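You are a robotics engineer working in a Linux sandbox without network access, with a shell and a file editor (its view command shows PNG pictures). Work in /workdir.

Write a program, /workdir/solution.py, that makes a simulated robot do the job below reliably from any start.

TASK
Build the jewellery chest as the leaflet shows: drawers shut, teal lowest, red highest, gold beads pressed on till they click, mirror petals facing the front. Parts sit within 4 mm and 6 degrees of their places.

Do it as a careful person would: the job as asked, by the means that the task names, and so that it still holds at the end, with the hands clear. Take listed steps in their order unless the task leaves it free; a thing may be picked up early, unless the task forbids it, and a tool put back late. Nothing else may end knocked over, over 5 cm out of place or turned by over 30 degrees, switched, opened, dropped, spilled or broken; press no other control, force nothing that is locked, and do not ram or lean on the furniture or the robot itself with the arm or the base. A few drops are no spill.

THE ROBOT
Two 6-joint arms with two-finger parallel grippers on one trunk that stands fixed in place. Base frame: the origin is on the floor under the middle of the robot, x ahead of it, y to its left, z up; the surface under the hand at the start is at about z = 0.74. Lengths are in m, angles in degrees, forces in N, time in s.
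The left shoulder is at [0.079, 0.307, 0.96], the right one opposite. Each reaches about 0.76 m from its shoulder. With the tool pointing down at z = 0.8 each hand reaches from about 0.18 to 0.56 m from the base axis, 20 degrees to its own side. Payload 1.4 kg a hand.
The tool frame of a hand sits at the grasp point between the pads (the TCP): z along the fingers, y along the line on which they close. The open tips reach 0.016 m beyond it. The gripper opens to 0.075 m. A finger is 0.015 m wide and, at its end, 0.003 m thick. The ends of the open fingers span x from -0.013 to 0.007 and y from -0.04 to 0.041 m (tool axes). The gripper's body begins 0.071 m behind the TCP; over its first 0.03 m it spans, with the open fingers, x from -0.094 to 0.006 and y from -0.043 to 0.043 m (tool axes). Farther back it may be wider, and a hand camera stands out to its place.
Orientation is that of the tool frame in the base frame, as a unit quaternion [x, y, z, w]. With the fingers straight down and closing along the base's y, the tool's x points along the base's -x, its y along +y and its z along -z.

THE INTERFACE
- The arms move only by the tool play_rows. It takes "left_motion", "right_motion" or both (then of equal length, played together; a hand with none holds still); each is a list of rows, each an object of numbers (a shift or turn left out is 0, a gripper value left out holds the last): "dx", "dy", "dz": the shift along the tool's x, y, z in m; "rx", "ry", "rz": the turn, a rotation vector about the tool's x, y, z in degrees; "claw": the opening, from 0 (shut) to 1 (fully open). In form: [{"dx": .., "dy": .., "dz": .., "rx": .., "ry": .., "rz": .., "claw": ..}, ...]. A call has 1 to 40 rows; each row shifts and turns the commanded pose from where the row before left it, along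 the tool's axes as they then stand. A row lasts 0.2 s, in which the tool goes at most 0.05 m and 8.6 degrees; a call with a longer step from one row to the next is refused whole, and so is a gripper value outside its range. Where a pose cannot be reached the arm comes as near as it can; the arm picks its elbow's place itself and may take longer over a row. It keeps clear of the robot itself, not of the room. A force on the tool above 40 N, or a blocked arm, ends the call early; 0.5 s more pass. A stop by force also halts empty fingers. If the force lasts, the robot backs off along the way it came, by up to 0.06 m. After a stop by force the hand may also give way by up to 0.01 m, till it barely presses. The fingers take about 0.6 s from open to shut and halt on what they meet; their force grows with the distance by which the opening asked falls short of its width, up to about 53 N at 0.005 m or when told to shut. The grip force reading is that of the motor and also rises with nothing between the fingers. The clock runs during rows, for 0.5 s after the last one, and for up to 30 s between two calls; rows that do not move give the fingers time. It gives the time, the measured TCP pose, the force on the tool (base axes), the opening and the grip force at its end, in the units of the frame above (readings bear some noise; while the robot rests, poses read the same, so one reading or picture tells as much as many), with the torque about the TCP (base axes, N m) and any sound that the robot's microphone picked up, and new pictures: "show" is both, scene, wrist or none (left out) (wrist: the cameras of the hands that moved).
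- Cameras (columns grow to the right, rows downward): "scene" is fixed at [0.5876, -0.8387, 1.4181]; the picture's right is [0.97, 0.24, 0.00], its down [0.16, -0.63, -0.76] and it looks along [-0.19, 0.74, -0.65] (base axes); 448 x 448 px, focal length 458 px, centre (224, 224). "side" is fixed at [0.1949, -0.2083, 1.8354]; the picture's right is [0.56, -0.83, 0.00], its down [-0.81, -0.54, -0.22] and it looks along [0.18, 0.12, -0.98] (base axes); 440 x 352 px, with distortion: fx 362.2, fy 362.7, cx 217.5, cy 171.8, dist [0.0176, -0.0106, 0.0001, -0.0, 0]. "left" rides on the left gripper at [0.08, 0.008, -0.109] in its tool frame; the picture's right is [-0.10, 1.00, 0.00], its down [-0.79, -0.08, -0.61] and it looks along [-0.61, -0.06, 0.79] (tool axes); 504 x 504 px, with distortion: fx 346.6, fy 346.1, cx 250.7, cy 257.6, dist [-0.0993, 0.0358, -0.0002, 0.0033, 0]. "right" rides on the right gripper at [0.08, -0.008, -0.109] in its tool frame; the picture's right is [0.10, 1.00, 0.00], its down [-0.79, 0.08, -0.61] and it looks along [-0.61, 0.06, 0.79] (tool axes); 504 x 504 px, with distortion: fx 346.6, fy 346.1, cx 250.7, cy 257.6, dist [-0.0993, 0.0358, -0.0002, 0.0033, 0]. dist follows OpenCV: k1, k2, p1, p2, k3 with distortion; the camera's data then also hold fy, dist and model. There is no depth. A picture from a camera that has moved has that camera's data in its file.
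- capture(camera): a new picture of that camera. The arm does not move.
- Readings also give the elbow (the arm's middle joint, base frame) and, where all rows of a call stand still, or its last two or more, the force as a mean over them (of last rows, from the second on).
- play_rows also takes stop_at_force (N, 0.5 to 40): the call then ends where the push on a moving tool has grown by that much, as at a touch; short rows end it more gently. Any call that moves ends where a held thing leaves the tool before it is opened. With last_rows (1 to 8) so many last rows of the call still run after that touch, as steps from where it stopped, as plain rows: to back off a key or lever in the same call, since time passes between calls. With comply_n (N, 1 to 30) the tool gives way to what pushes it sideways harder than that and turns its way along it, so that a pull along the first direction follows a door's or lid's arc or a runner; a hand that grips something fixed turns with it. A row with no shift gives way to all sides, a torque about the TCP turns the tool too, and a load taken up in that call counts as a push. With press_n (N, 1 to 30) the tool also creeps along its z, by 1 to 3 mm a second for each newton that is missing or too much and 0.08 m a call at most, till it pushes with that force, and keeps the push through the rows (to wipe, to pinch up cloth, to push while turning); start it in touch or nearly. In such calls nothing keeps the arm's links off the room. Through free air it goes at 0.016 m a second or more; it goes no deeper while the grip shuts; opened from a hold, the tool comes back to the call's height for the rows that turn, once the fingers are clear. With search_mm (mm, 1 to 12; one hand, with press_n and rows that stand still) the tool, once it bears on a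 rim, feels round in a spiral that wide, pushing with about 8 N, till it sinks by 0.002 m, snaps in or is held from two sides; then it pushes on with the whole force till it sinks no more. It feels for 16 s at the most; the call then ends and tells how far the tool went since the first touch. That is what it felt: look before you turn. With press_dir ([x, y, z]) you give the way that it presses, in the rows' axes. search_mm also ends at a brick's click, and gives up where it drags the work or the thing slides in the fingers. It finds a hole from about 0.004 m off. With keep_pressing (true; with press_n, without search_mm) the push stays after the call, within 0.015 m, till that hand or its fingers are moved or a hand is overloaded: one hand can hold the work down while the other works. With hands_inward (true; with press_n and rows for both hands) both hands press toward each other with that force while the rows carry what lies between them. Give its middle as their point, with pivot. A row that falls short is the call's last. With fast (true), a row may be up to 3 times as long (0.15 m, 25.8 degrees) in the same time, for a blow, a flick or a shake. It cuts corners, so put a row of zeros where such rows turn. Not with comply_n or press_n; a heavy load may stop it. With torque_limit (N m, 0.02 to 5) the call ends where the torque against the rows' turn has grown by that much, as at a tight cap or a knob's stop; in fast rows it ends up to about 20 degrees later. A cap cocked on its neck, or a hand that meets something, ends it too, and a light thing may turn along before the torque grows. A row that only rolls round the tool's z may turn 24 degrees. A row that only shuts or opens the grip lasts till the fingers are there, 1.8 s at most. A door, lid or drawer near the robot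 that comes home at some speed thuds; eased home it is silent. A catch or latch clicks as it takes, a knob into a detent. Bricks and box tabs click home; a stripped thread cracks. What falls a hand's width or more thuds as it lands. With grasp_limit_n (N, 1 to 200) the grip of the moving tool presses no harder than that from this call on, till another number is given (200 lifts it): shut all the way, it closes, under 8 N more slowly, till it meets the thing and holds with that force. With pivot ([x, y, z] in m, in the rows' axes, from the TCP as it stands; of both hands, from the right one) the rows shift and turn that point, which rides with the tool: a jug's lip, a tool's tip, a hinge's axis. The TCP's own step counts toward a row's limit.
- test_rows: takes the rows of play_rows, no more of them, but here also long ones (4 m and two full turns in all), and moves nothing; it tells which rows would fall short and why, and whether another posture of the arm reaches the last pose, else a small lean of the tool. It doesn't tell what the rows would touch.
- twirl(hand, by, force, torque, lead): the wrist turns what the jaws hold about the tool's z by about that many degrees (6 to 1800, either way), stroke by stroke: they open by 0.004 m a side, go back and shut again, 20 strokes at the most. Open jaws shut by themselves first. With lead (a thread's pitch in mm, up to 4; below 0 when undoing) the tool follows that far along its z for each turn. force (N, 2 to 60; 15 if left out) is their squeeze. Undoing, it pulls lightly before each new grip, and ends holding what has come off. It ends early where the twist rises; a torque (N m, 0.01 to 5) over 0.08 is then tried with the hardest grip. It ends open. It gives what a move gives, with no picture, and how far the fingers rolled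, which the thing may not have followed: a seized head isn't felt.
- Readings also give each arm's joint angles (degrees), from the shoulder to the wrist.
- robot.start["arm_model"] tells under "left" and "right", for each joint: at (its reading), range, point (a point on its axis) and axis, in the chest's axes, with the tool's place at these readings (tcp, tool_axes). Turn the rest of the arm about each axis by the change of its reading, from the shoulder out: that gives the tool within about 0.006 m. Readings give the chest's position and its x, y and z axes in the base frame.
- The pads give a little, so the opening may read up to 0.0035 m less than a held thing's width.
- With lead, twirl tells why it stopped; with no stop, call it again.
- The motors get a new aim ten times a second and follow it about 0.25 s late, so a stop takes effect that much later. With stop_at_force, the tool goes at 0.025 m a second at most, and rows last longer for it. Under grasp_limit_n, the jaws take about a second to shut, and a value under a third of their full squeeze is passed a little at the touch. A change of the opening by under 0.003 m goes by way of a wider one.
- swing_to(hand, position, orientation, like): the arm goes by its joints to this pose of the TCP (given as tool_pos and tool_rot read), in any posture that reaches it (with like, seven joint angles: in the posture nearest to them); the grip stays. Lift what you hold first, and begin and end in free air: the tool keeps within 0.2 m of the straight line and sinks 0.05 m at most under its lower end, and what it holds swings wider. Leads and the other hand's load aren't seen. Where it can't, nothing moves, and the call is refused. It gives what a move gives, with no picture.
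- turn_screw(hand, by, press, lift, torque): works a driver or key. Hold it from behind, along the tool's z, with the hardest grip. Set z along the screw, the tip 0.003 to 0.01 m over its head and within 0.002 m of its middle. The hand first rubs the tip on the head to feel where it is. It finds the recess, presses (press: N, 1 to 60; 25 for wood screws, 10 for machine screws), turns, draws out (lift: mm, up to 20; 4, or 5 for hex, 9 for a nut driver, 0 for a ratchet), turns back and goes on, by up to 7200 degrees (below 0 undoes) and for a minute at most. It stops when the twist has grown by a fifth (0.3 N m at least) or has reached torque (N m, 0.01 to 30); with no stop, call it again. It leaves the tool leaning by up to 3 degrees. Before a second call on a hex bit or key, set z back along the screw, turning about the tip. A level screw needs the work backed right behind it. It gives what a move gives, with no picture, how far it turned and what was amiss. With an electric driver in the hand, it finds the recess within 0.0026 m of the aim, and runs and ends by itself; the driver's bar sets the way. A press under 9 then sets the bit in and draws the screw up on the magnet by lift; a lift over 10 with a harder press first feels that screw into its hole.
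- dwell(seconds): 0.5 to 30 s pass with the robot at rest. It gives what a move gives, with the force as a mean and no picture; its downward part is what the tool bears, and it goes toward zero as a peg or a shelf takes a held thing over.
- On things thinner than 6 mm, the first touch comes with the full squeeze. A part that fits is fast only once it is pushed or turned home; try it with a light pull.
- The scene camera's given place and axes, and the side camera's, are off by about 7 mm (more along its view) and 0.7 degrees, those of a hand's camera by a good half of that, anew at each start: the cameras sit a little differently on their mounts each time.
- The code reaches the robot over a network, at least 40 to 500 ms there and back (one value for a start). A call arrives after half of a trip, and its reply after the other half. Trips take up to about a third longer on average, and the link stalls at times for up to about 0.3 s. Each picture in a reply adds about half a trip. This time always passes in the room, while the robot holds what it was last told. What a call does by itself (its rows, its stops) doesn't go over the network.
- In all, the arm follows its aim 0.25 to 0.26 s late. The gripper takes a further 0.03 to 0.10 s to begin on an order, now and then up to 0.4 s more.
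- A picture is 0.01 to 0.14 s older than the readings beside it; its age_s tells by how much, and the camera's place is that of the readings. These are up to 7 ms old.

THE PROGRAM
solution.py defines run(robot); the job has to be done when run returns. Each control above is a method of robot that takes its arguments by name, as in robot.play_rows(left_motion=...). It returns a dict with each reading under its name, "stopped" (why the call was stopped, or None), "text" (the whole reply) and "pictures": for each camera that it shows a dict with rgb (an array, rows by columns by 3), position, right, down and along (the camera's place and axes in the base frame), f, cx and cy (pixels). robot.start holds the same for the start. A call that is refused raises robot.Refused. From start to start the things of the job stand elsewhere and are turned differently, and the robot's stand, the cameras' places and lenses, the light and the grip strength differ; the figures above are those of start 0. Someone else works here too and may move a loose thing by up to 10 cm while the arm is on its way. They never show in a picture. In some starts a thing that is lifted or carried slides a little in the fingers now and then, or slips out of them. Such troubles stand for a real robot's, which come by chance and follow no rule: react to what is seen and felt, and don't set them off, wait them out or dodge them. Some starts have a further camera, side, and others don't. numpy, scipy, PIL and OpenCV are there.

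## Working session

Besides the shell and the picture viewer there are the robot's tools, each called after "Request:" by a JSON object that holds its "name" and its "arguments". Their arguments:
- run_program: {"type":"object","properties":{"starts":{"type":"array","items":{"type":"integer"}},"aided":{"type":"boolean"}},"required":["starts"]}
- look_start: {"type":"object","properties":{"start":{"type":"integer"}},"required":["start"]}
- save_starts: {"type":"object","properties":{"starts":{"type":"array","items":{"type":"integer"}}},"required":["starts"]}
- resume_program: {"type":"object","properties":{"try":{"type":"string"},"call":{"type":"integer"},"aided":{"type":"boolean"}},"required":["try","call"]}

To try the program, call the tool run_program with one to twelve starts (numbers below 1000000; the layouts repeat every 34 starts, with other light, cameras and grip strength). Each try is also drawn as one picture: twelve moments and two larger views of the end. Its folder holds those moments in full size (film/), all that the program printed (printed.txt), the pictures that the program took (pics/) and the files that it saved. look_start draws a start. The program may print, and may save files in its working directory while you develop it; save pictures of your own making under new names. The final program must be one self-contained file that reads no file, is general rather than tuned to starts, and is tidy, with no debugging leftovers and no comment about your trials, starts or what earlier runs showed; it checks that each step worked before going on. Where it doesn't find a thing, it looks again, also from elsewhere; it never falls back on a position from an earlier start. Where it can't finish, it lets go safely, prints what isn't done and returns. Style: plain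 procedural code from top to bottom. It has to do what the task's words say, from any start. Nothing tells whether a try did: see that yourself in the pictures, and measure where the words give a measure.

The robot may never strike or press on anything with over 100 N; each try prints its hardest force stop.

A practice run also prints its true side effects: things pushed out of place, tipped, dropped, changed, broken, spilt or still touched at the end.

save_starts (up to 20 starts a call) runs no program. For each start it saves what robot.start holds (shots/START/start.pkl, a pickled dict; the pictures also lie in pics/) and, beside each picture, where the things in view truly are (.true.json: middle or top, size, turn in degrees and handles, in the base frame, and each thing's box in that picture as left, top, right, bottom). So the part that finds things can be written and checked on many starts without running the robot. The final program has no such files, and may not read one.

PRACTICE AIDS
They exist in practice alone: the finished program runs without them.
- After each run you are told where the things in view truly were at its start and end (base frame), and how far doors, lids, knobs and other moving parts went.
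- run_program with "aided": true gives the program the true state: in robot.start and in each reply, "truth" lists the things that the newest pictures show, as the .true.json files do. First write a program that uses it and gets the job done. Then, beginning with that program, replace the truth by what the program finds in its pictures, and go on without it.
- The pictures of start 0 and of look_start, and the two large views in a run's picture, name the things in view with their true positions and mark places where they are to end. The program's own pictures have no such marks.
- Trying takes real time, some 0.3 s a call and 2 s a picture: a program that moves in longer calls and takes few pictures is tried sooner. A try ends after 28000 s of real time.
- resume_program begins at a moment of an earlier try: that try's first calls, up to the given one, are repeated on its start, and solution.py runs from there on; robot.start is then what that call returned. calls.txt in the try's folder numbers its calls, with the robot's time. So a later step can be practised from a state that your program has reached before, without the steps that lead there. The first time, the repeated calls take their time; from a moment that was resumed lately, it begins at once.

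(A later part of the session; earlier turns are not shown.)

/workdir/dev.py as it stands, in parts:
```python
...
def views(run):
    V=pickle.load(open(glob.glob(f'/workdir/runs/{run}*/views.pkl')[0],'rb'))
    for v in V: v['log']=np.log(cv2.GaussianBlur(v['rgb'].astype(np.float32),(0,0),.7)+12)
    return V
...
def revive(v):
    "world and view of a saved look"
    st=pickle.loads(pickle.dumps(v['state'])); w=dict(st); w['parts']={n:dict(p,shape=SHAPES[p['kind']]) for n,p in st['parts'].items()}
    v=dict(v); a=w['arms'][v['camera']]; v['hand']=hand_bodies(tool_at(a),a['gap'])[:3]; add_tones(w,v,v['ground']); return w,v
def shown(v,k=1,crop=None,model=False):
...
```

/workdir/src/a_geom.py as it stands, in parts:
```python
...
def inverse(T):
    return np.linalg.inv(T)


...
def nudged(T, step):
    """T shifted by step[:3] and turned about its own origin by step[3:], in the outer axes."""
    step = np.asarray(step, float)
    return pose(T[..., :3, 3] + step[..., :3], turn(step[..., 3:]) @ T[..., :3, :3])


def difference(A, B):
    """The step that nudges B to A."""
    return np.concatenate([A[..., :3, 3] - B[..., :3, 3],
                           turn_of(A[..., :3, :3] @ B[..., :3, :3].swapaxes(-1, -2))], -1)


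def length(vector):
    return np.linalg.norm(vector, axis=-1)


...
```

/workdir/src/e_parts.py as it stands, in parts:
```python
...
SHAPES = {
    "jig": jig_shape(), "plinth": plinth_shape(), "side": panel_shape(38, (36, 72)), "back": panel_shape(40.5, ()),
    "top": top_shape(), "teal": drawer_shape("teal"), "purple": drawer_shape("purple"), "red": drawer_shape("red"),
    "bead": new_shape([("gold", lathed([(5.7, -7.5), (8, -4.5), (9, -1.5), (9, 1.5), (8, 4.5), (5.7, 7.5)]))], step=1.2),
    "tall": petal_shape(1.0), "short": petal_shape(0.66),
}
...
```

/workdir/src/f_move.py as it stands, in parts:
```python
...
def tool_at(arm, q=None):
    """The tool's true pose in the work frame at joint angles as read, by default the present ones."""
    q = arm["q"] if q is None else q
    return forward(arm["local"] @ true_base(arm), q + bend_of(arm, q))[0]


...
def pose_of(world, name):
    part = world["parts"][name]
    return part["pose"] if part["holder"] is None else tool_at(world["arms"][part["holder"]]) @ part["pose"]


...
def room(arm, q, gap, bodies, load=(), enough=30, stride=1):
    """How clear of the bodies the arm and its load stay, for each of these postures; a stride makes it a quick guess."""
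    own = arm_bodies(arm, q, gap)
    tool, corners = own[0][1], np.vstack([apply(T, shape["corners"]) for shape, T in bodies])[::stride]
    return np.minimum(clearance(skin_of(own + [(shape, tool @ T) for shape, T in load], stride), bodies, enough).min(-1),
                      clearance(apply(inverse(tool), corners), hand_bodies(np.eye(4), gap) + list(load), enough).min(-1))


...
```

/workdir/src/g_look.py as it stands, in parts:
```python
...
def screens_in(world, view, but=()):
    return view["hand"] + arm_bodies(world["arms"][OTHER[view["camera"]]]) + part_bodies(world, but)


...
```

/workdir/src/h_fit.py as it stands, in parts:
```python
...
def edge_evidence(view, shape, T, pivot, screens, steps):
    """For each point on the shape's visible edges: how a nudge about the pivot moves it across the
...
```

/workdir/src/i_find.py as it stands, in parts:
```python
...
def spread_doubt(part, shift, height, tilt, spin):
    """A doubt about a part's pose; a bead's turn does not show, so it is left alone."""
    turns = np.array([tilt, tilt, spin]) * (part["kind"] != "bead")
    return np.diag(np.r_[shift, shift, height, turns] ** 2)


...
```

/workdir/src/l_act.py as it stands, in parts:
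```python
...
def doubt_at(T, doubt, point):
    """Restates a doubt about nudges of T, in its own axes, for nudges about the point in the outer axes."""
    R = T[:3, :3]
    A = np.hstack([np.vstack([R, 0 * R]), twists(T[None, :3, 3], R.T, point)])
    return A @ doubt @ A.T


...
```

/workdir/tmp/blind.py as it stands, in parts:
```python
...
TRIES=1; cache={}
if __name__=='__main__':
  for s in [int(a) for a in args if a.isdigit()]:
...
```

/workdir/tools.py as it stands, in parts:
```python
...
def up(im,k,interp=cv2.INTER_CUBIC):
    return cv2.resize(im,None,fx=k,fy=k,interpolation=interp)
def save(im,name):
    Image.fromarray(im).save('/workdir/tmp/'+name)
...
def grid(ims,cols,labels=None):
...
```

View /workdir/tmp/a.png

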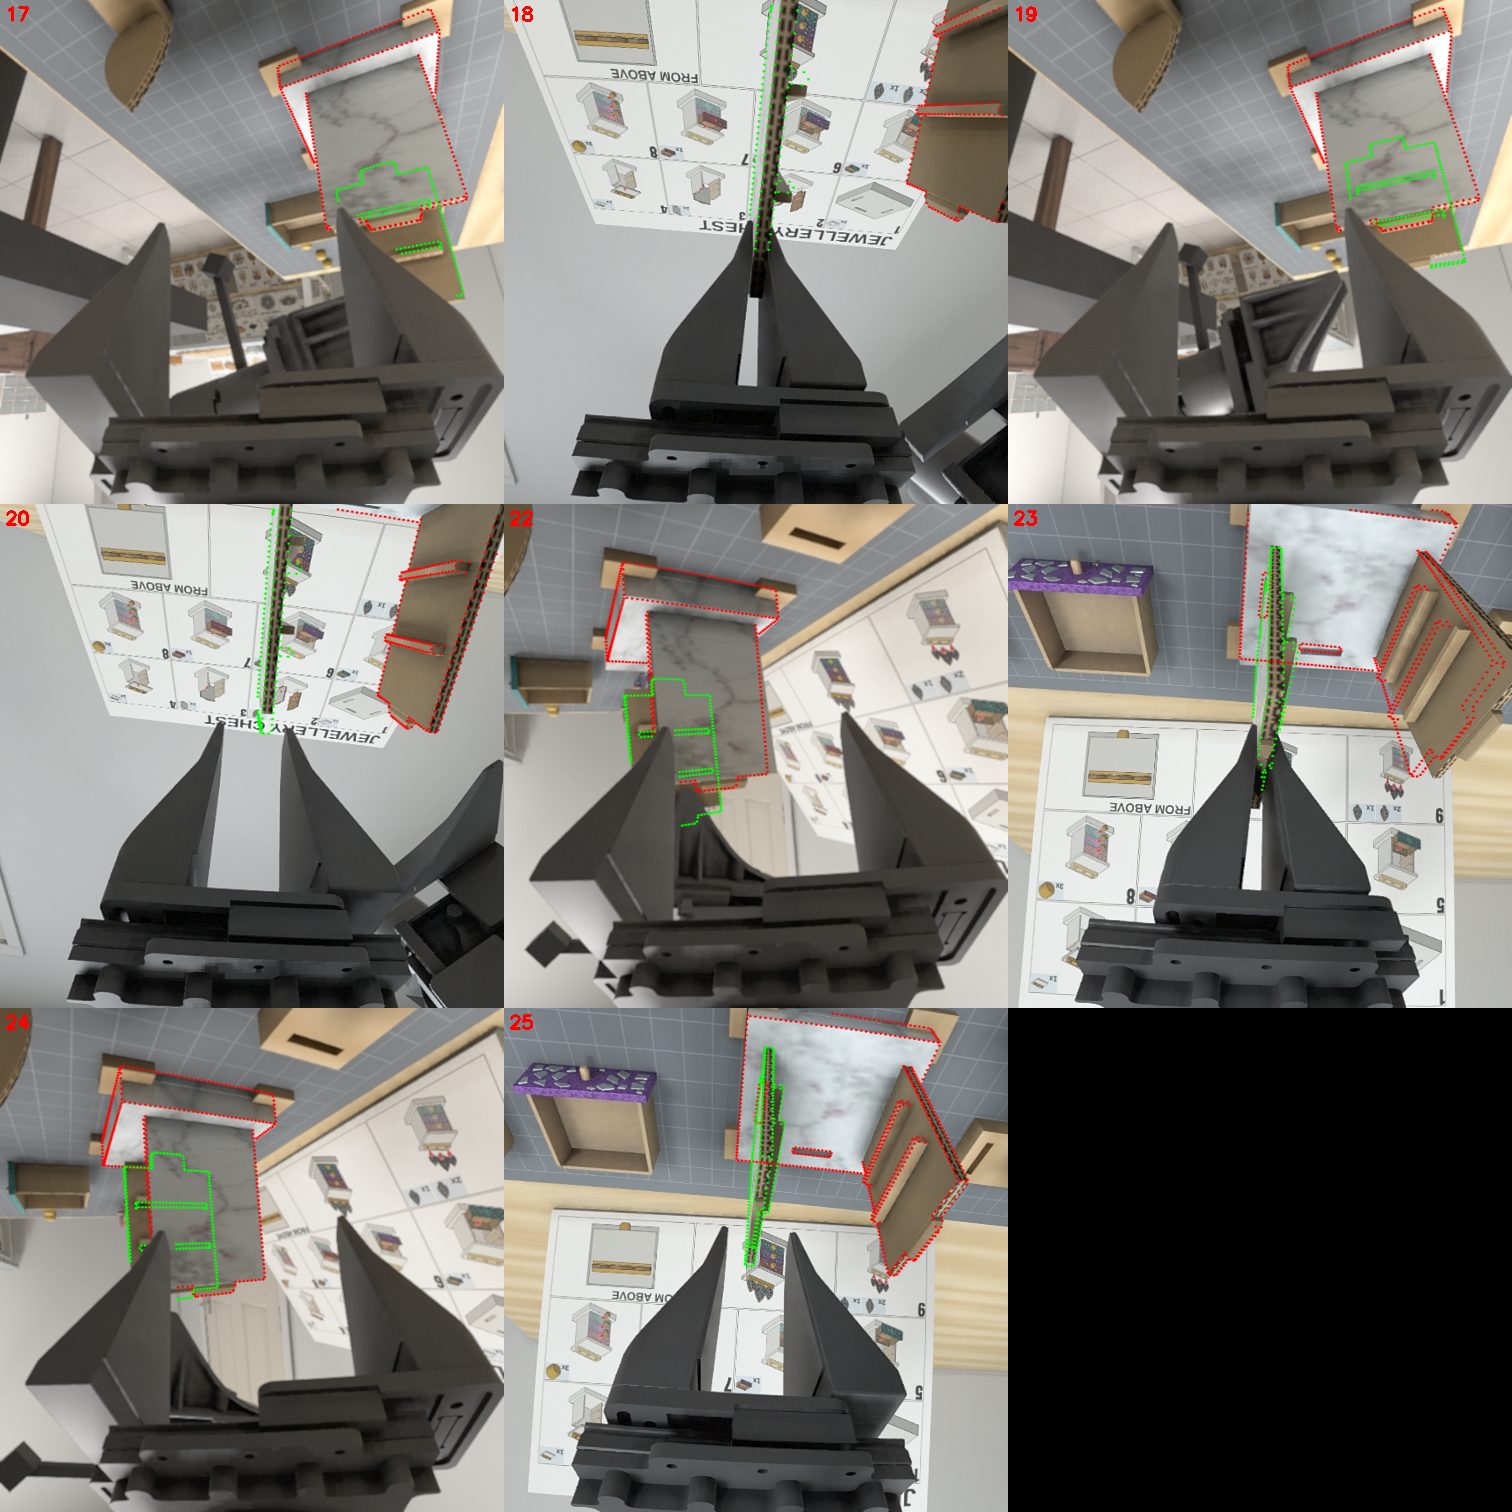

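```bash
cd /workdir && cat > tmp/t30.py <<'E'
exec(open('/workdir/dev.py').read())
V=views('028_start3')
save(grid([shown(V[23],3,(330,0,504,300)),shown(V[25],3,(330,0,504,300)),shown(V[21],3,(330,0,504,300))],3,['23','25','21']),'a.png')
for i in (21,22,23,24,25):
    w,v=revive(V[i]); print(i,V[i]['t'],[(h,tool_at(a)[:3,3].round(),tool_at(a)[:3,2].round(1),tool_at(a)[:3,0].round(1)) for h,a in w['arms'].items()])
    print('   ',[room(a,a['q'][None],a['gap'],[(SHAPES['side'],w['parts']['first side panel']['pose'])],enough=80) for a in w['arms'].values()])
E
python tmp/t30.py
```

```text
21 202.2 [('left', array([-206.,  483.,  355.]), array([ 0.4,  0.2, -0.9]), array([-0.8, -0.3, -0.4])), ('right', array([-12., -34., 171.]), array([ 0.3, -0. , -1. ]), array([-1. , -0. , -0.3]))]
    [array([80.]), array([53.81])]
22 218.8 [('left', array([-16., 134., 119.]), array([ 0.4, -0.7, -0.6]), array([-0.3,  0.5, -0.8])), ('right', array([  2., -44., 155.]), array([ 0.3,  0. , -1. ]), array([-1. ,  0. , -0.3]))]
    [array([50.65]), array([63.26])]
23 218.8 [('left', array([-16., 134., 119.]), array([ 0.4, -0.7, -0.6]), array([-0.3,  0.5, -0.8])), ('right', array([  2., -44., 155.]), array([ 0.3,  0. , -1. ]), array([-1. ,  0. , -0.3]))]
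    [array([50.65]), array([63.16])]
24 237.8 [('left', array([-17., 134., 118.]), array([ 0.4, -0.7, -0.6]), array([-0.3,  0.5, -0.8])), ('right', array([-15., -43., 167.]), array([ 0.3, -0. , -1. ]), array([-1. , -0. , -0.3]))]
    [array([51.]), array([59.88])]
25 237.8 [('left', array([-17., 133., 119.]), array([ 0.4, -0.7, -0.6]), array([-0.3,  0.5, -0.8])), ('right', array([-15., -43., 168.]), array([ 0.3, -0. , -1. ]), array([-1. , -0. , -0.3]))]
    [array([50.08]), array([59.42])]
```

View /workdir/tmp/a.png

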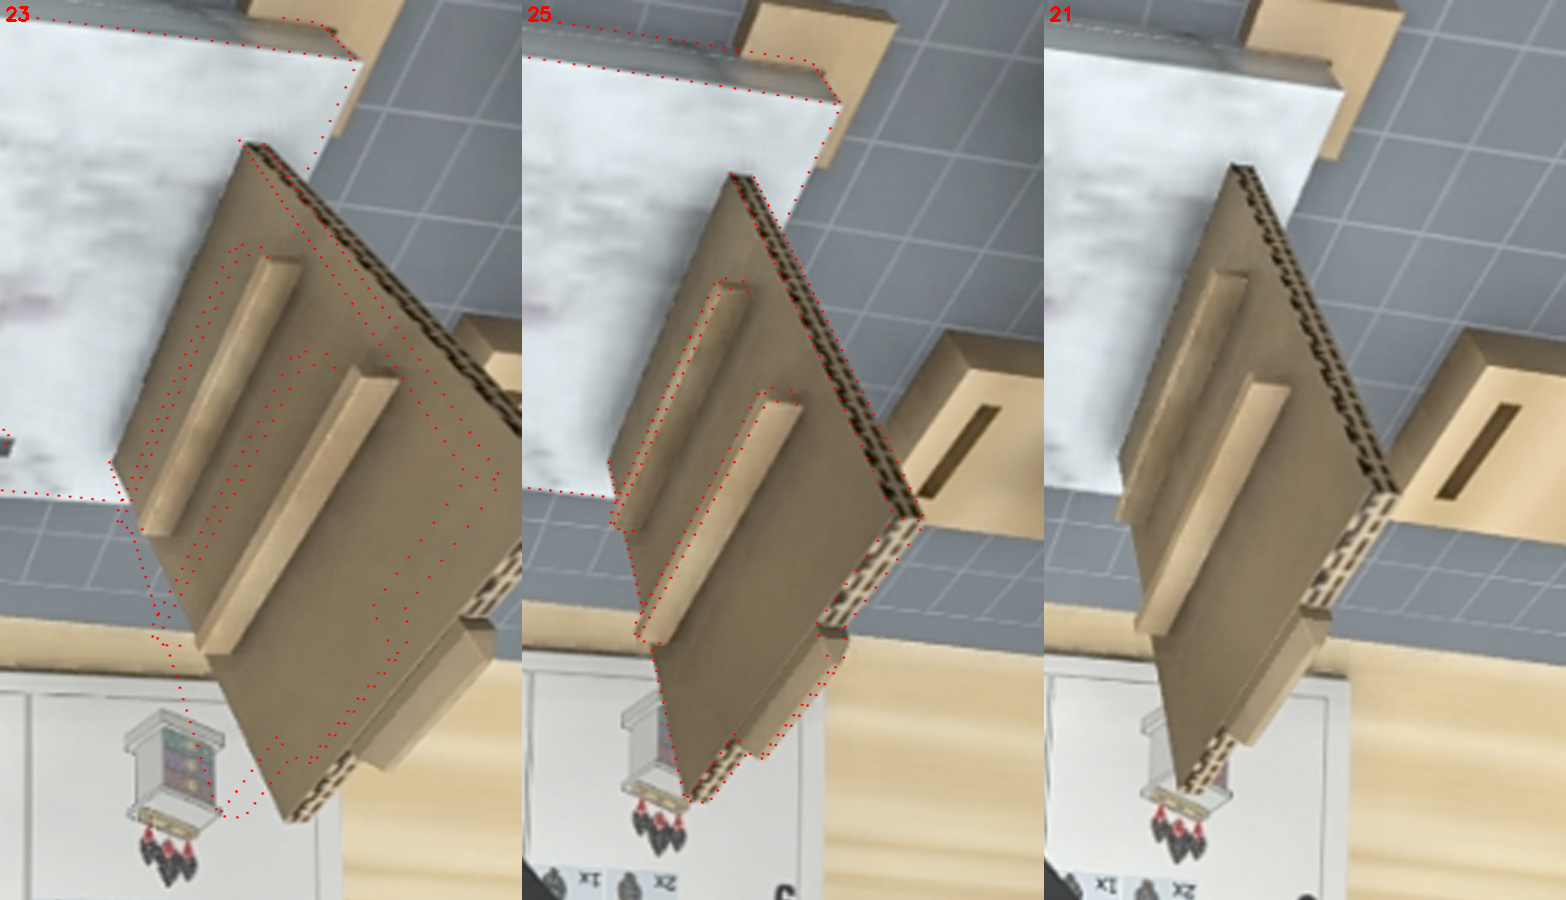

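```bash
cd /workdir && cat > tmp/t30.py <<'E'
exec(open('/workdir/dev.py').read())
V=views('028_start9'); U=views('028_start2')
save(grid([shown(V[29],1),shown(V[30],1),shown(V[31],1),shown(U[19],1),shown(U[20],1),shown(views('028_start0')[62],1)],3,['29','30','31','19','20','62']),'a.png')
E
python tmp/t30.py; grep -h "plan " runs/028*/log.txt | cut -c1-200
```

```text
61 plan first side panel 1.5s [('right', 0, 0, 95, 0.5, 0.0, -0.9, 5)]
126 plan second side panel 0.6s [('left', -24, 0, 95, 0.7, 0.0, -0.7, 5), ('right', 24, 0, 95, -1.0, 0.0, -0.3, 5)]
210 plan second side panel 0.5s [('right', 0, 0, 95, -0.3, 0.0, -1.0, 5)]
259 plan back panel 2.4s [('right', 0, 0, 95, 0.9, 0.0, -0.5, 5), ('left', -24, 0, 14, 0.0, 0.0, 1.0, 5), ('right', 0, 0, 95, 0.5, 0.0, -0.9, 5)]
386 plan top 2.5s [('left', 18, 3, 30, 0.0, -0.3, -1.0, 18), ('right', -19, -45, 6, -0.7, 0.7, 0.0, 11), ('left', -37, 0, 6, 1.0, 0.0, 0.0, 11)]
504 plan teal drawer 1.1s [('right', 22, 38, 33, -0.3, 0.0, -0.9, 3), ('left', -22, 0, 19, 0.8, 0.0, -0.6, 6)]
664 plan purple drawer 0.6s [('right', -21, 0, 22, 0.6, 0.0, -0.8, 6)]
682 plan purple drawer 0.2s [('right', -21, 0, 22, 0.6, 0.0, -0.8, 6)]
770 plan red drawer 0.6s [('right', -20, 0, 23, 0.6, 0.0, -0.8, 6)]
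897 plan red drawer 0.5s None
58 plan first side panel 1.6s [('left', 0, 0, 95, 0.7, 0.0, -0.7, 5)]
111 plan second side panel 0.7s [('left', -24, 0, 95, 0.7, 0.0, -0.7, 5), ('right', 24, 0, 95, -1.0, 0.0, -0.3, 5)]
189 plan back panel 2.1s [('left', 0, 4, 122, 0.0, -0.9, -0.5, 29)]
214 plan back panel 1.1s [('left', 0, -4, 122, 0.0, 0.9, -0.5, 29)]
63 plan first side panel 1.4s [('left', 0, 0, 95, 0.7, 0.0, -0.7, 5)]
106 plan second side panel 0.6s [('left', -24, 0, 95, 0.7, 0.0, -0.7, 5), ('right', 24, 0, 95, -1.0, 0.0, -0.3, 5)]
185 plan second side panel 0.4s [('right', 0, 0, 95, -0.3, 0.0, -1.0, 5)]
64 plan first side panel 1.5s [('right', 0, 0, 95, 0.5, 0.0, -0.9, 5)]
121 plan second side panel 0.7s [('left', -24, 0, 95, 0.7, 0.0, -0.7, 5), ('right', 24, 0, 95, -1.0, 0.0, -0.3, 5)]
222 plan second side panel 0.4s [('right', 0, 0, 95, -0.3, 0.0, -1.0, 5)]
284 plan back panel 2.4s [('right', 0, 0, 95, -0.9, 0.0, -0.5, 5), ('left', -24, 0, 14, 0.0, 0.0, 1.0, 5), ('right', 0, 0, 95, 0.7, 0.0, -0.7, 5)]
438 plan top 1.2s [('left', 18, 1, 28, 0.0, -0.0, -1.0, 18), ('right', -19, -44, 6, -0.9, 0.5, 0.0, 11), ('left', -37, 0, 6, 1.0, 0.0, 0.0, 11)]
498 plan top 0.9s [('left', 18, -3, 28, 0.0, -0.1, -1.0, 16), ('right', -19, -44, 6, -0.9, 0.5, 0.0, 11), ('left', -37, 0, 6, 1.0, 0.0, 0.0, 11)]
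```

View /workdir/tmp/a.png

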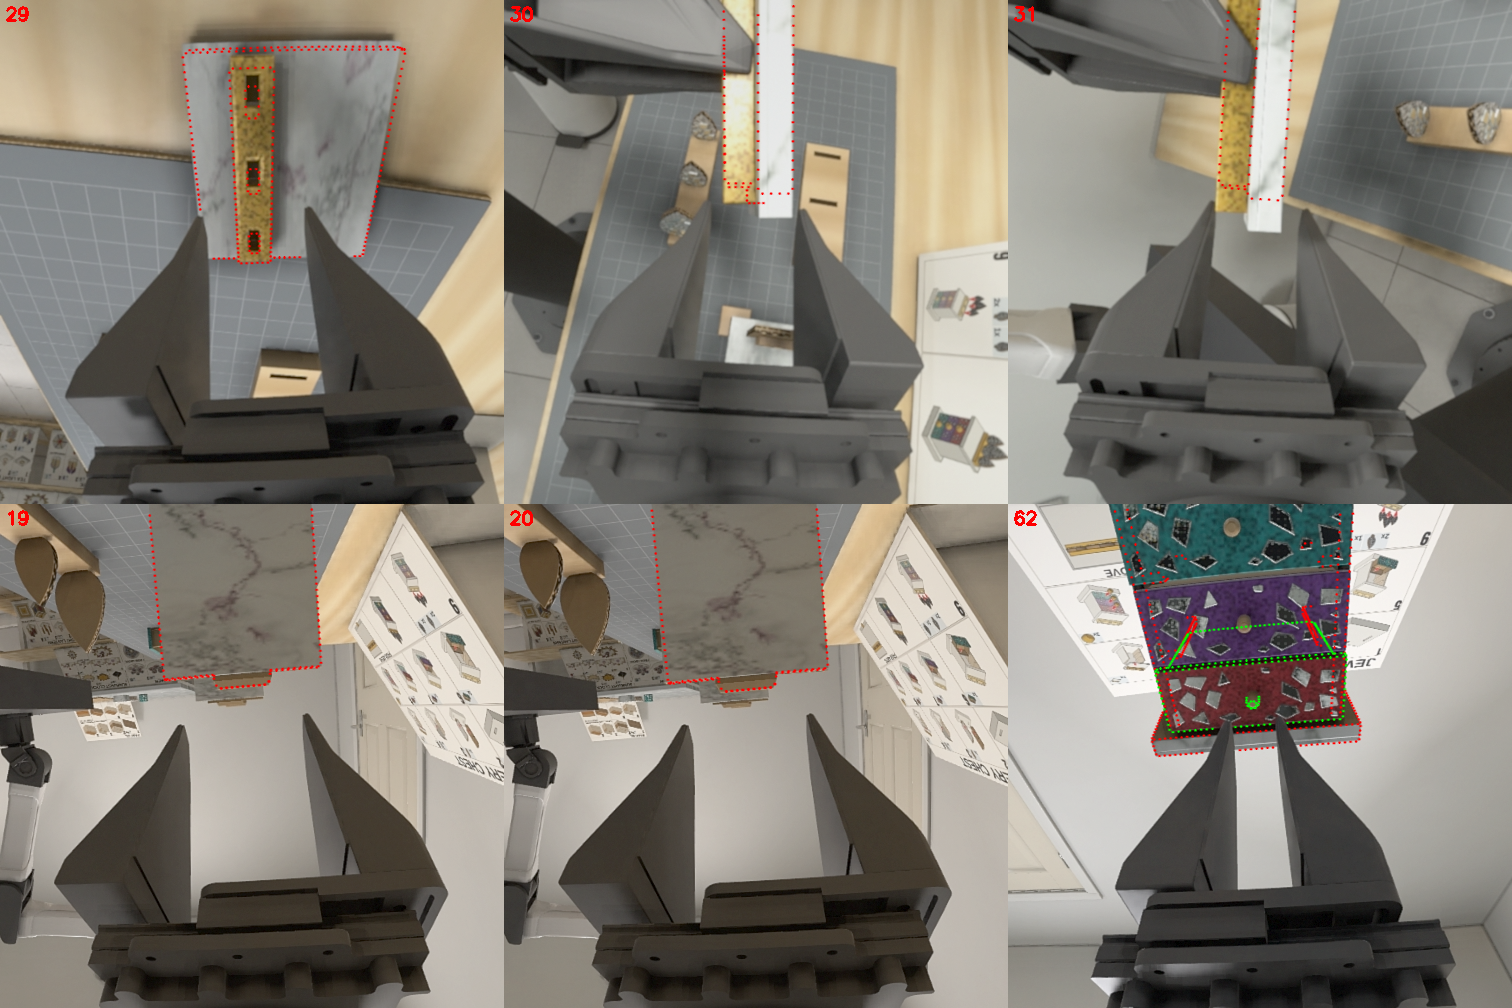

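```bash
cd /workdir && for s in 0 9; do echo "--- $s"; ./lg 028_start$s "===== first side" 400 | grep '=====\|inspect\|False\|!!\|FAILED\|tip\|push\|shove\|fit .* \(side\|back\|top\)' | cut -c1-110 | awk '/===== teal/{exit} {print}' ; done
```

```text
--- 0
61 ===== first side panel
 75 fit 11 side [-0.1 -0.1 -0.1 0.3 -0.2 0.2] 0.80
  100 fit 13 12 side [-0.7 0.9 1 0.3 0 -0.3] 0.90
  113 stroke r [0.4 1.7 0 0.3 -0.1 0]  tip [0.5 2.2 0]
  118 stroke r [0.6 -0.1 -7.2 0.1 0 0.2]  tip [0.6 0.1 -7.2]
 118 shove 8.79
 119   push [0.7 -2.5 -5.2 -0.2 -0.1 -0.4] lead [-2.5 2.4 -6.3 -0.1 0.4 0.1] F [-4.3, -2.5, -0.2]
 120   push [0.3 -1.1 -7.4 -0.3 0 -0.2] lead [-2.5 1.9 -9.4 0.1 0.4 0] F [-0.4, -0.5, 2.4]
 120   push [0.4 -0.7 -7.5 -0.3 -0.2 -0.2] lead [-2.7 1.9 -11.6 0.2 0.5 0.1] F [0.5, -0.4, 4.1]
 121   push [0.4 0.1 -7.7 -0.3 -0.3 -0.2] lead [-3 1.3 -15.6 0.3 0.7 0.2] F [-1.0, 0.4, 6.7]
 122   push [0.5 -1 -8 -0.2 -0.3 0.1] lead [-3.3 2.3 -16.4 0.4 0.8 0] F [0.4, 0.8, 7.2]
 126 fit 14 side [-0.6 0.2 -1.3 -0.7 -0.1 1.3] 0.90
 126 inspect True [1.3 -2.9 0.1 -0.9 -0.4 1.5]
126 ===== second side panel
 140 fit 15 side [0 -0.9 -0.1 0.1 0 0.1] 0.89
 162 fit 16 side [1.2 2.8 0.6 1 -0.6 -0.5] 0.88
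  194 fit 18 17 side [-1.8 1.3 -2 0.5 1.4 -0.1] 0.87
  199 stroke r [1.1 -1.6 -1.7 0.1 -1.1 -0.8]  tip [3.2 -1.8 -1.1]
 201 shove 9.61
 202   push [-0.2 0.3 -4.6 0.1 -0.2 -0.1] lead [-3.4 -1.2 -4.6 0 0.6 -0.2] F [0.6, -0.7, 0.9]
 203   push [0.3 0.5 -7.5 0 -0.3 -0.2] lead [-3.9 -1.5 -6.4 0 0.8 0] F [-2.5, 0.4, 3.7]
 204   push [0.5 0.3 -7.8 0.2 -0.6 -0.3] lead [-4.2 -1.6 -8.9 -0.1 1.2 0.1] F [-4.4, -0.9, 7.0]
 205   push [0 -1 -8.2 0.5 -1.6 -0.4] lead [-4.2 -0.5 -12.7 -0.6 2.4 0.4] F [-5.4, -0.5, 8.6]
 205   push [0.3 -0.8 -7.8 0.5 -1.6 -0.3] lead [-4.6 -0.3 -14.6 -0.7 3.1 0.5] F [-2.7, -0.3, 2.5]
 210 fit 19 side [-0.4 -0.2 -2.9 -0.5 0.8 1.6] 0.65
 210 inspect True [4.7 -2.1 -0.5 -0.1 -2.2 0.3]
210 < seat False 
 226 fit 20 side [-0.9 2.6 -0.2 0.1 0 -1.2] 0.85
  246 fit 22 21 side [-1.8 0.4 2 0.1 1.6 -0.8] 0.89
  251 stroke r [-0.2 0.8 -7.8 0 -0.3 0]  tip [0.3 0.7 -7.8]
 251 shove 8.16
 252   push [0.9 0 -6 -0.4 0.2 0.1] lead [-2.5 0.3 -5.5 0 0.1 -0.4] F [2.2, 0.1, 2.5]
 253   push [0.7 0 -6.7 -0.4 -0.1 0.1] lead [-2.9 0.2 -10.9 0.1 0.4 -0.4] F [3.8, 1.0, 3.2]
 254   push [0.3 0.2 -7.3 -0.5 -0.2 -0.1] lead [-3 0 -15 0.4 0.6 -0.3] F [1.8, -0.1, 7.7]
 254   push [-0.4 -0.4 -7.1 -0.3 -0.6 0] lead [-2.5 0.5 -16.8 0.4 1 -0.3] F [1.5, 0.4, 7.0]
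 259 fit 23 side [0.8 0.4 -1.3 0.7 1.1 -0.1] 0.94
 259 inspect True [1.4 -0.4 0.1 0.3 0.2 -0.2]
259 ===== back panel
 278 fit 24 back [0.6 0.4 -0.1 0.1 0.2 -0.2] 0.94
 299 fit 25 back [-1.2 0.5 1.8 0.2 0.9 0.2] 0.87
 332 fit 26 back [0.6 -0.2 0.7 -0.5 -0.5 -0.1] 0.76
  370 fit 28 27 back [-0.4 1.4 0.1 -0.9 -0.1 -0.1] 0.95
  378 stroke r [-0.1 -0.8 -8.5 0.1 0 0]  tip [-0.1 -0.6 -8.5]
 378 shove 7.47
 378   push [0.7 -1.7 -3.8 -0.1 -0.1 -0.1] lead [-2.3 1.9 -8.5 -0.4 0.7 -0.1] F [-3.8, -0.4, 0.1]
 379   push [0.4 -0.1 -6.9 -0.1 -0.1 -0.1] lead [-2.4 1 -9.2 -0.4 0.7 -0.1] F [0.7, 0.4, 1.7]
 380   push [0.6 0.1 -6.9 -0.1 -0.1 -0.1] lead [-2.9 0.9 -12.4 -0.3 0.7 0] F [2.6, 1.3, 3.5]
 381   push [0.3 -0.1 -7.1 -0.2 -0.3 -0.2] lead [-3 1 -16.2 -0.2 1 0.1] F [1.8, 0.4, 5.7]
 382   push [0.5 0 -7.4 -0.2 -0.3 -0.2] lead [-3.4 1 -17.2 -0.1 1.1 0.2] F [3.3, 0.2, 8.3]
 386 fit 29 back [0.1 0.2 -1 0.1 0.9 -0.2] 0.85
 386 inspect True [0.8 -1.2 -0.2 0.9 -0.2 179.5]
386 ===== top
 403 fit 30 top [-1.1 0.7 0.5 -0.8 -0.2 -0.2] 0.89
 428 fit 31 top [0.6 -0.2 2.8 0.4 -0.5 -0.8] 0.73
 458 fit 32 top [-1.3 -2.8 -0.3 -1.6 0.9 -0.9] 0.94
  486 fit 34 33 top [-5.6 0.8 -0.3 0.3 0 2.5] 0.90
  498 stroke l [-0.8 -1.5 -5.2 -0.6 -0.4 -0.2]  tip [-0.8 -1.6 -5]
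 498 shove 3.02
 499   push [-0.2 -0.6 -1.2 -1.2 -0.3 -0.1] lead [-0.4 -0.7 -2.9 0.2 -0.1 0.3] F [-1.5, 0.3, 1.2]
 499   push [-0.1 -1.5 -0.6 -1.7 -0.6 -0.1] lead [-0.5 0.5 -8.8 1.2 0.4 0.3] F [-0.5, 1.4, 2.4]
 500   push [0.1 -1.3 -1 -1 -0.7 0] lead [-0.7 1 -8.8 1.2 0.7 0.3] F [0.1, 0.9, 0.8]
 504 fit 35 top [-0.1 1.5 -0.8 0.9 0.5 0.3] 0.84
 504 inspect True [-0.6 -1.5 1.3 -0.8 -0.7 0.1]
--- 9
64 ===== first side panel
 80 fit 10 side [0.3 0.5 -0.1 0.5 0.3 0.3] 0.87
  100 fit 12 11 side [-1.2 0.2 1.3 0 0.1 0.3] 0.89
  113 stroke r [0.5 -0.5 -6.8 -0.1 -0.1 0.1]  tip [0.7 -0.8 -6.8]
 113 shove 9.16
 114   push [-0.2 -0.4 -5.8 -0.1 -0.3 -0.4] lead [-1.6 0.3 -5.9 -0.2 0.5 0.1] F [0.5, -0.5, 0.2]
 115   push [-0.3 -0.6 -7.6 -0.1 -0.1 -0.4] lead [-1.6 0.6 -9.8 -0.1 0.5 0.2] F [-1.4, -0.9, 2.3]
 116   push [0 -0.3 -8.1 -0.1 -0.2 0.1] lead [-1.9 0.5 -15.3 -0.1 0.7 -0.1] F [0.1, -0.4, 5.3]
 117   push [0.1 -0.3 -8.2 -0.1 -0.2 0.1] lead [-2 0.5 -16.7 0 0.8 -0.1] F [-0.4, -0.7, 5.6]
 121 fit 13 side [0.2 0 -1.8 0.6 0.3 -0.6] 0.93
 121 inspect True [1.1 -1.2 -0.3 0.2 0 -0.5]
121 ===== second side panel
 137 fit 14 side [-0.2 -0.4 -0.1 0.3 0 -0.3] 0.90
 162 fit 15 side [-1.3 0.7 1 -0.5 -0.5 -0.9] 0.74
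  203 fit 17 16 side [0.1 0.2 0.2 -0.1 0 0] 0.82
  209 stroke r [0.3 -0.2 -4.1 0 -0.7 -1]  tip [1.7 -0.6 -3.8]
 212 shove 10.26
 213   push [0 0.4 -5.3 0.1 0 -0.2] lead [-3.5 -1.1 -4.2 0 0.4 -0.1] F [-1.1, -1.1, 2.5]
 214   push [0.5 0 -8.7 0.1 -0.2 -0.2] lead [-4.1 -0.9 -5.9 -0.1 0.6 0] F [-1.4, -1.3, 1.1]
 215   push [0.2 0 -9.2 0.4 -0.7 -0.3] lead [-4.2 -0.9 -8.9 -0.4 1.1 0.2] F [-2.2, -0.4, 5.3]
 216   push [1.3 0.8 -9.4 0.3 -1.5 -0.2] lead [-5.6 -1.8 -13.2 -0.4 2.3 0.2] F [-3.2, -0.5, 2.4]
 217   push [1.3 0.1 -9.4 0.2 -1.4 -0.5] lead [-6.2 -1.5 -14.3 -0.4 2.7 0.5] F [-1.5, 0.0, 1.7]
 222 fit 18 side [-0.2 -0.2 -1.3 0.6 -0.2 0.7] 0.46
 222 inspect True [7.4 -0.8 0.1 0.9 -2.9 -0.7]
222 < seat False 
 238 fit 19 side [0 1.9 -0.1 -0.5 -0.1 -0.9] 0.67
  263 fit 21 20 side [-4.9 0.1 -1.5 -0.2 2.9 -0.2] 0.74
  278 stroke r [1.2 0.6 -7.3 0 0.2 0]  tip [0.9 0.6 -7.3]
 278 shove 8.71
 279   push [0.3 0.6 -4.7 -0.2 -0.1 0] lead [-1.9 -0.2 -6.9 -0.1 0.5 -0.3] F [2.1, 1.2, 0.1]
 280   push [0.5 -0.4 -9.5 -0.2 0 0] lead [-2.3 0.5 -6.9 0 0.4 -0.3] F [0.0, 1.3, 1.6]
 284 fit 22 side [0.1 -0.1 0.6 0.8 0 0.1] 0.82
 284 inspect True [2 -0.9 0 0.6 0.2 0]
284 ===== back panel
 304 fit 23 back [0.1 0 -0.1 -0.3 0 -1.1] 0.73
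 330 fit 24 back [-3.2 -0.6 -0.5 -0.2 -0.8 -0.4] 0.76
 365 fit 25 back [-0.8 3.5 1.3 0.1 0.3 0.4] 0.74
  412 fit 27 26 back [0.1 3.2 2.9 0.4 -0.1 -0.2] 0.91
  425 stroke r [0.3 -1.8 -2.3 0.3 -0.3 -0.2]  tip [0.8 -1.2 -2.3]
 427 shove 11.34
 428   push [-0.3 -0.4 -5.3 -0.1 -0.1 -0.3] lead [-1.6 0.9 -7.3 -0.3 0.9 0.2] F [2.3, 0.2, 1.6]
 430   push [-0.1 0.6 -8.3 -0.1 -0.2 -0.2] lead [-1.7 0.1 -9.6 -0.3 1 0.2] F [5.2, 0.0, 1.2]
 431   push [-0.3 0.5 -9.3 0 0 -0.1] lead [-1.5 -0.1 -11.7 -0.3 0.8 0.1] F [0.1, -0.1, 2.2]
 432   push [0 0.2 -9.5 0 -0.1 -0.3] lead [-1.9 0 -16.6 -0.3 0.9 0.4] F [1.5, -0.5, 4.6]
 433   push [0 0.1 -9.6 0 -0.1 -0.3] lead [-2 0 -17.7 -0.3 0.9 0.5] F [2.3, -0.2, 4.7]
 438 fit 28 back [0 0.1 -2.2 -0.4 0.2 -0.1] 0.88
 438 inspect True [0.7 -0.1 -0.6 -0.3 0 179.1]
438 ===== top
 457 fit 29 top [0.4 0.9 0.3 -0.3 0.1 -4.5] 0.60
 485 fit 30 top [-0.5 4.1 1.8 -0.7 -1.4 4.7] 0.68
 498 < grip False 
498 < hand_over False 
 526 fit 31 top [2.4 1.5 0.7 -1.1 -1.5 0.7] 0.88
 536 < grip False 
536 < hand_over False 
```

```bash
cd /workdir && cat src/c_view.py | head -60; ls runs; grep -c . runs/028*/log.txt; ls -la runs/028_start0 | head -20
```

```text
# ---------------------------------------------------------------- pictures

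GRID = 20.0
GRID_PHASE = np.array([2.0, 0.0])


def new_view(picture):
    """A picture with its lens data, and the camera's pose in the robot's frame as it is given."""
    lens = np.array([[picture["f"], 0, picture["cx"]], [0, picture.get("fy", picture["f"]), picture["cy"]], [0, 0, 1.0]])
    rgb = np.ascontiguousarray(picture["rgb"][..., :3])
    return {"rgb": rgb, "log": np.log(cv2.GaussianBlur(rgb.astype(np.float32), (0, 0), 0.7) + 12),
            "lens": lens, "dist": np.array(picture.get("dist", np.zeros(5)), float),
            "given": given_pose(picture)}


def rays_of(view, pixels):
    """Directions, in the camera's axes, in which these pixels look."""
    flat = cv2.undistortPointsIter(np.asarray(pixels, float).reshape(-1, 1, 2), view["lens"], view["dist"],
                                   None, None, (3, 20, 1e-9)).reshape(-1, 2)
    return np.c_[flat, np.ones(len(flat))]


def pixels_of(view, points, camera=None):
    """Where points of the work frame show in the picture."""
    local = apply(inverse(view["pose"] if camera is None else camera), points)
    depth = np.maximum(local[..., 2], 1.0)
    x, y = local[..., 0] / depth, local[..., 1] / depth
    (k1, k2, p1, p2, k3), lens = view["dist"], view["lens"]
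    r2 = np.minimum(x * x + y * y, 2.0)
    scale = 1 + r2 * (k1 + r2 * (k2 + r2 * k3))
    return np.stack([lens[0, 0] * (x * scale + 2 * p1 * x * y + p2 * (r2 + 2 * x * x)) + lens[0, 2],
                     lens[1, 1] * (y * scale + 2 * p2 * x * y + p1 * (r2 + 2 * y * y)) + lens[1, 2]], -1)


def sample(image, pixels):
    """Interpolated values of an image at an array of pixels."""
    pixels = np.asarray(pixels, np.float32)
    flat = pixels.reshape(-1, 2)
    flat = np.pad(flat, ((0, -len(flat) % 256 or 256), (0, 0))).reshape(-1, 256, 2)
    values = cv2.remap(image, flat[..., 0], flat[..., 1], cv2.INTER_LINEAR, borderMode=cv2.BORDER_REPLICATE)
    return values.reshape((-1,) + image.shape[2:])[:pixels.size // 2].reshape(pixels.shape[:-1] + image.shape[2:])


def in_picture(view, pixels, margin=3):
    rows, columns = view["rgb"].shape[:2]
    return ((pixels > margin) & (pixels < np.array([columns, rows]) - 1 - margin)).all(-1)


def pale_lines(view):
    """Points on thin pale lines over an even, cool ground, with the lines' normals."""
    grey = np.log(view["rgb"].astype(np.float32).mean(2) + 8)
    gx, gy, xx, xy, yy = (ndimage.gaussian_filter(grey, 1.2, order=order)
                          for order in ((0, 1), (1, 0), (0, 2), (1, 1), (2, 0)))
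    half = np.hypot((xx - yy) / 2, xy)
    across, along = (xx + yy) / 2 - half, (xx + yy) / 2 + half
    angle = np.arctan2(2 * xy, xx - yy) / 2 + np.pi / 2
    nx, ny = np.cos(angle), np.sin(angle)
    offset = -(gx * nx + gy * ny) / np.minimum(across, -1e-6)
003_start0
004_start0
005_start1
006_start0
006_start2
007_start0
008_start0
009_start0
010_start0
011_start1
012_start1
013_start1
014_start1
015_start1
016_start0
017_start0
018_start0
019_start0
020_start0
021_start0
022_start0
023_start0
024_start0
025_start0
026_start1
026_start2
026_start3
026_start4
026_start5
026_start6
027_start0
027_start2
027_start3
027_start9
028_start0
028_start2
028_start3
028_start9
runs/028_start0/log.txt:526
runs/028_start2/log.txt:141
runs/028_start3/log.txt:154
runs/028_start9/log.txt:254
total 52996
drwxr-xr-x  4 agent agent     4096 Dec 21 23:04 .
drwxr-xr-x 40 agent agent     4096 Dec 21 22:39 ..
-rw-r--r--  1 agent agent     9059 Jan  1  1970 calls.txt
-rw-r--r--  1 agent agent   233370 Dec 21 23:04 check.pkl
drwxr-xr-x  2 agent agent     4096 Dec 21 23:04 film
-rw-r--r--  1 agent agent  1186723 Jan  1  1970 film.png
-rw-r--r--  1 agent agent    26091 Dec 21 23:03 log.txt
drwxr-xr-x  2 agent agent     4096 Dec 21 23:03 pics
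-rw-r--r--  1 agent agent       21 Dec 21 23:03 printed.txt
-rw-r--r--  1 agent agent    89794 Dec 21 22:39 solution.py
-rw-r--r--  1 agent agent 52687160 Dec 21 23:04 views.pkl
```

```bash
cd /workdir && cat > tmp/bench.py <<'E'
"fit benchmark: cases from logged fits"
exec(open('/workdir/dev.py').read())
import time
def cases(run):
    V=views(run); out={}; R={}
    for i,v in enumerate(V):
        for P,bodies in v.get('fits',[]):
            if i not in R: R[i]=revive(v)
            w,u=R[i]; kind,T=bodies[0]
            key=(round(v['t'],1),kind,tuple(T[:3,3].round(3)))
            out.setdefault(key,[]).append((i,P,bodies))
    C=[]; seen={}
    for key,L in out.items():
        i,P,bodies=L[0]; w=R[max(l[0] for l in L)][0]; kind,T=bodies[0]
        if kind=='?': continue
        names=[min((n for n,p in w['parts'].items() if p['kind']==k),key=lambda n:length(pose_of(w,n)[:3,3]-B[:3,3])) for k,B in bodies]
        sights=[]
        for i,P,_ in L:
            u=dict(R[i][1],pose=P); a=w['arms'][u['camera']]; D=P@inverse(V[i]['pose']); u['hand']=[(s,D@H) for s,H in u['hand']]
            sights.append((u,screens_in(w,u,names)))
        part=w['parts'][names[0]]; typ='anchor' if kind=='plinth' else 'held' if part['holder'] else 'free'
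        c=dict(run=run,nos=[l[0] for l in L],typ=typ,kind=kind,sights=sights,bodies=[(SHAPES[k],B) for k,B in bodies],part=part,name=names[0],guess=pose_of(w,names[0]))
        if typ=='held':
            spread=np.hypot((5,.3,5,.7,5,.7),np.repeat((1.5,.5),3)); c['doubt']=doubt_at(tool_at(w['arms'][part['holder']]),np.diag(spread**2),T[:3,3])
        elif typ=='free': c['doubt']=spread_doubt(part,4,1.5,2.5,5)
        else: c['doubt']=np.diag([2.5,2.5,2.5,.7,.7,1.2])**2
        seen[(tuple(c['nos']),names[0])]=c
    return list(seen.values())
def px_miss(c,A,B):
    sh=c['bodies'][0][0]; m=0
    for v,scr in c['sights']:
        for s,T in c['bodies']:
            D=inverse(c['bodies'][0][1])@T
            J=edge_evidence(v,s,A@D,A[:3,3],scr,np.zeros(1))[0]
            if len(J): m=max(m,np.percentile(np.abs(J@difference(B,A)),97))
    return m
def moved(c,T): return [(s,T@inverse(c['bodies'][0][1])@B) for s,B in c['bodies']]
def draw(c,Ts,k=1):
    ims=[]
    for v,scr in c['sights']:
        im=up((255*(v['rgb']/255.)**.7).astype(np.uint8),k)
        for T,col in zip(Ts,[(255,0,0),(0,255,0),(0,80,255)]):
            B=moved(c,T)
            for i,(sh,P) in enumerate(B):
                for p in (edge_evidence(v,sh,P,P[:3,3],B[:i]+B[i+1:]+scr,np.zeros(1))[3]+.5)*k-.5: cv2.circle(im,(int(p[0]*8),int(p[1]*8)),5,col,-1,cv2.LINE_AA,3)
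        ims.append(im)
    return ims
RUNS=['028_start0','028_start2','028_start3','028_start9']
def bench(C,fit,n=4,scale=1.0,refs=None):
    res=[]; t=time.process_time()
    for k,c in enumerate(C):
        rng=np.random.default_rng(k); ref=c['bodies'][0][1] if refs is None else refs[k]; row=[]
        for _ in range(n):
            T,s=fit(c['sights'],moved(c,nudged(ref,scale*rng.multivariate_normal(np.zeros(6),c['doubt']))),c['doubt'])[:2]
            row.append((px_miss(c,ref,T),s,T))
        res.append(row)
    for typ in ('anchor','held','free'):
        r=[x for c,row in zip(C,res) for x in row if c['typ']==typ]
        if r:
            m=np.array([x[0] for x in r]); s=np.array([x[1] for x in r])
            print(' ',typ,len(r),'ok %.3f'%(m<3.5).mean(),'gross %.3f'%(m>8).mean(),'supp ok p10/50',np.percentile(s[m<3.5],[10,50]).round(2),'gross p50/90',np.percentile(s[m>8],[50,90]).round(2) if (m>8).any() else '')
    print('  %.2f s/fit'%((time.process_time()-t)/len(C)/n),flush=True)
    return res
if __name__=='__main__':
    C=[c for r in RUNS for c in cases(r)]; print(len(C))
    res=bench(C,fit_bodies,3)
E
OMP_NUM_THREADS=1 timeout 560 python tmp/bench.py
```

```text
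194
  anchor 186 ok 0.941 gross 0.027 supp ok p10/50 [0.76 0.92] gross p50/90 [0.56 0.61]
  held 90 ok 0.478 gross 0.289 supp ok p10/50 [0.73 0.88] gross p50/90 [0.8  0.89]
  free 306 ok 0.752 gross 0.121 supp ok p10/50 [0.73 0.86] gross p50/90 [0.76 0.92]
  0.23 s/fit
```

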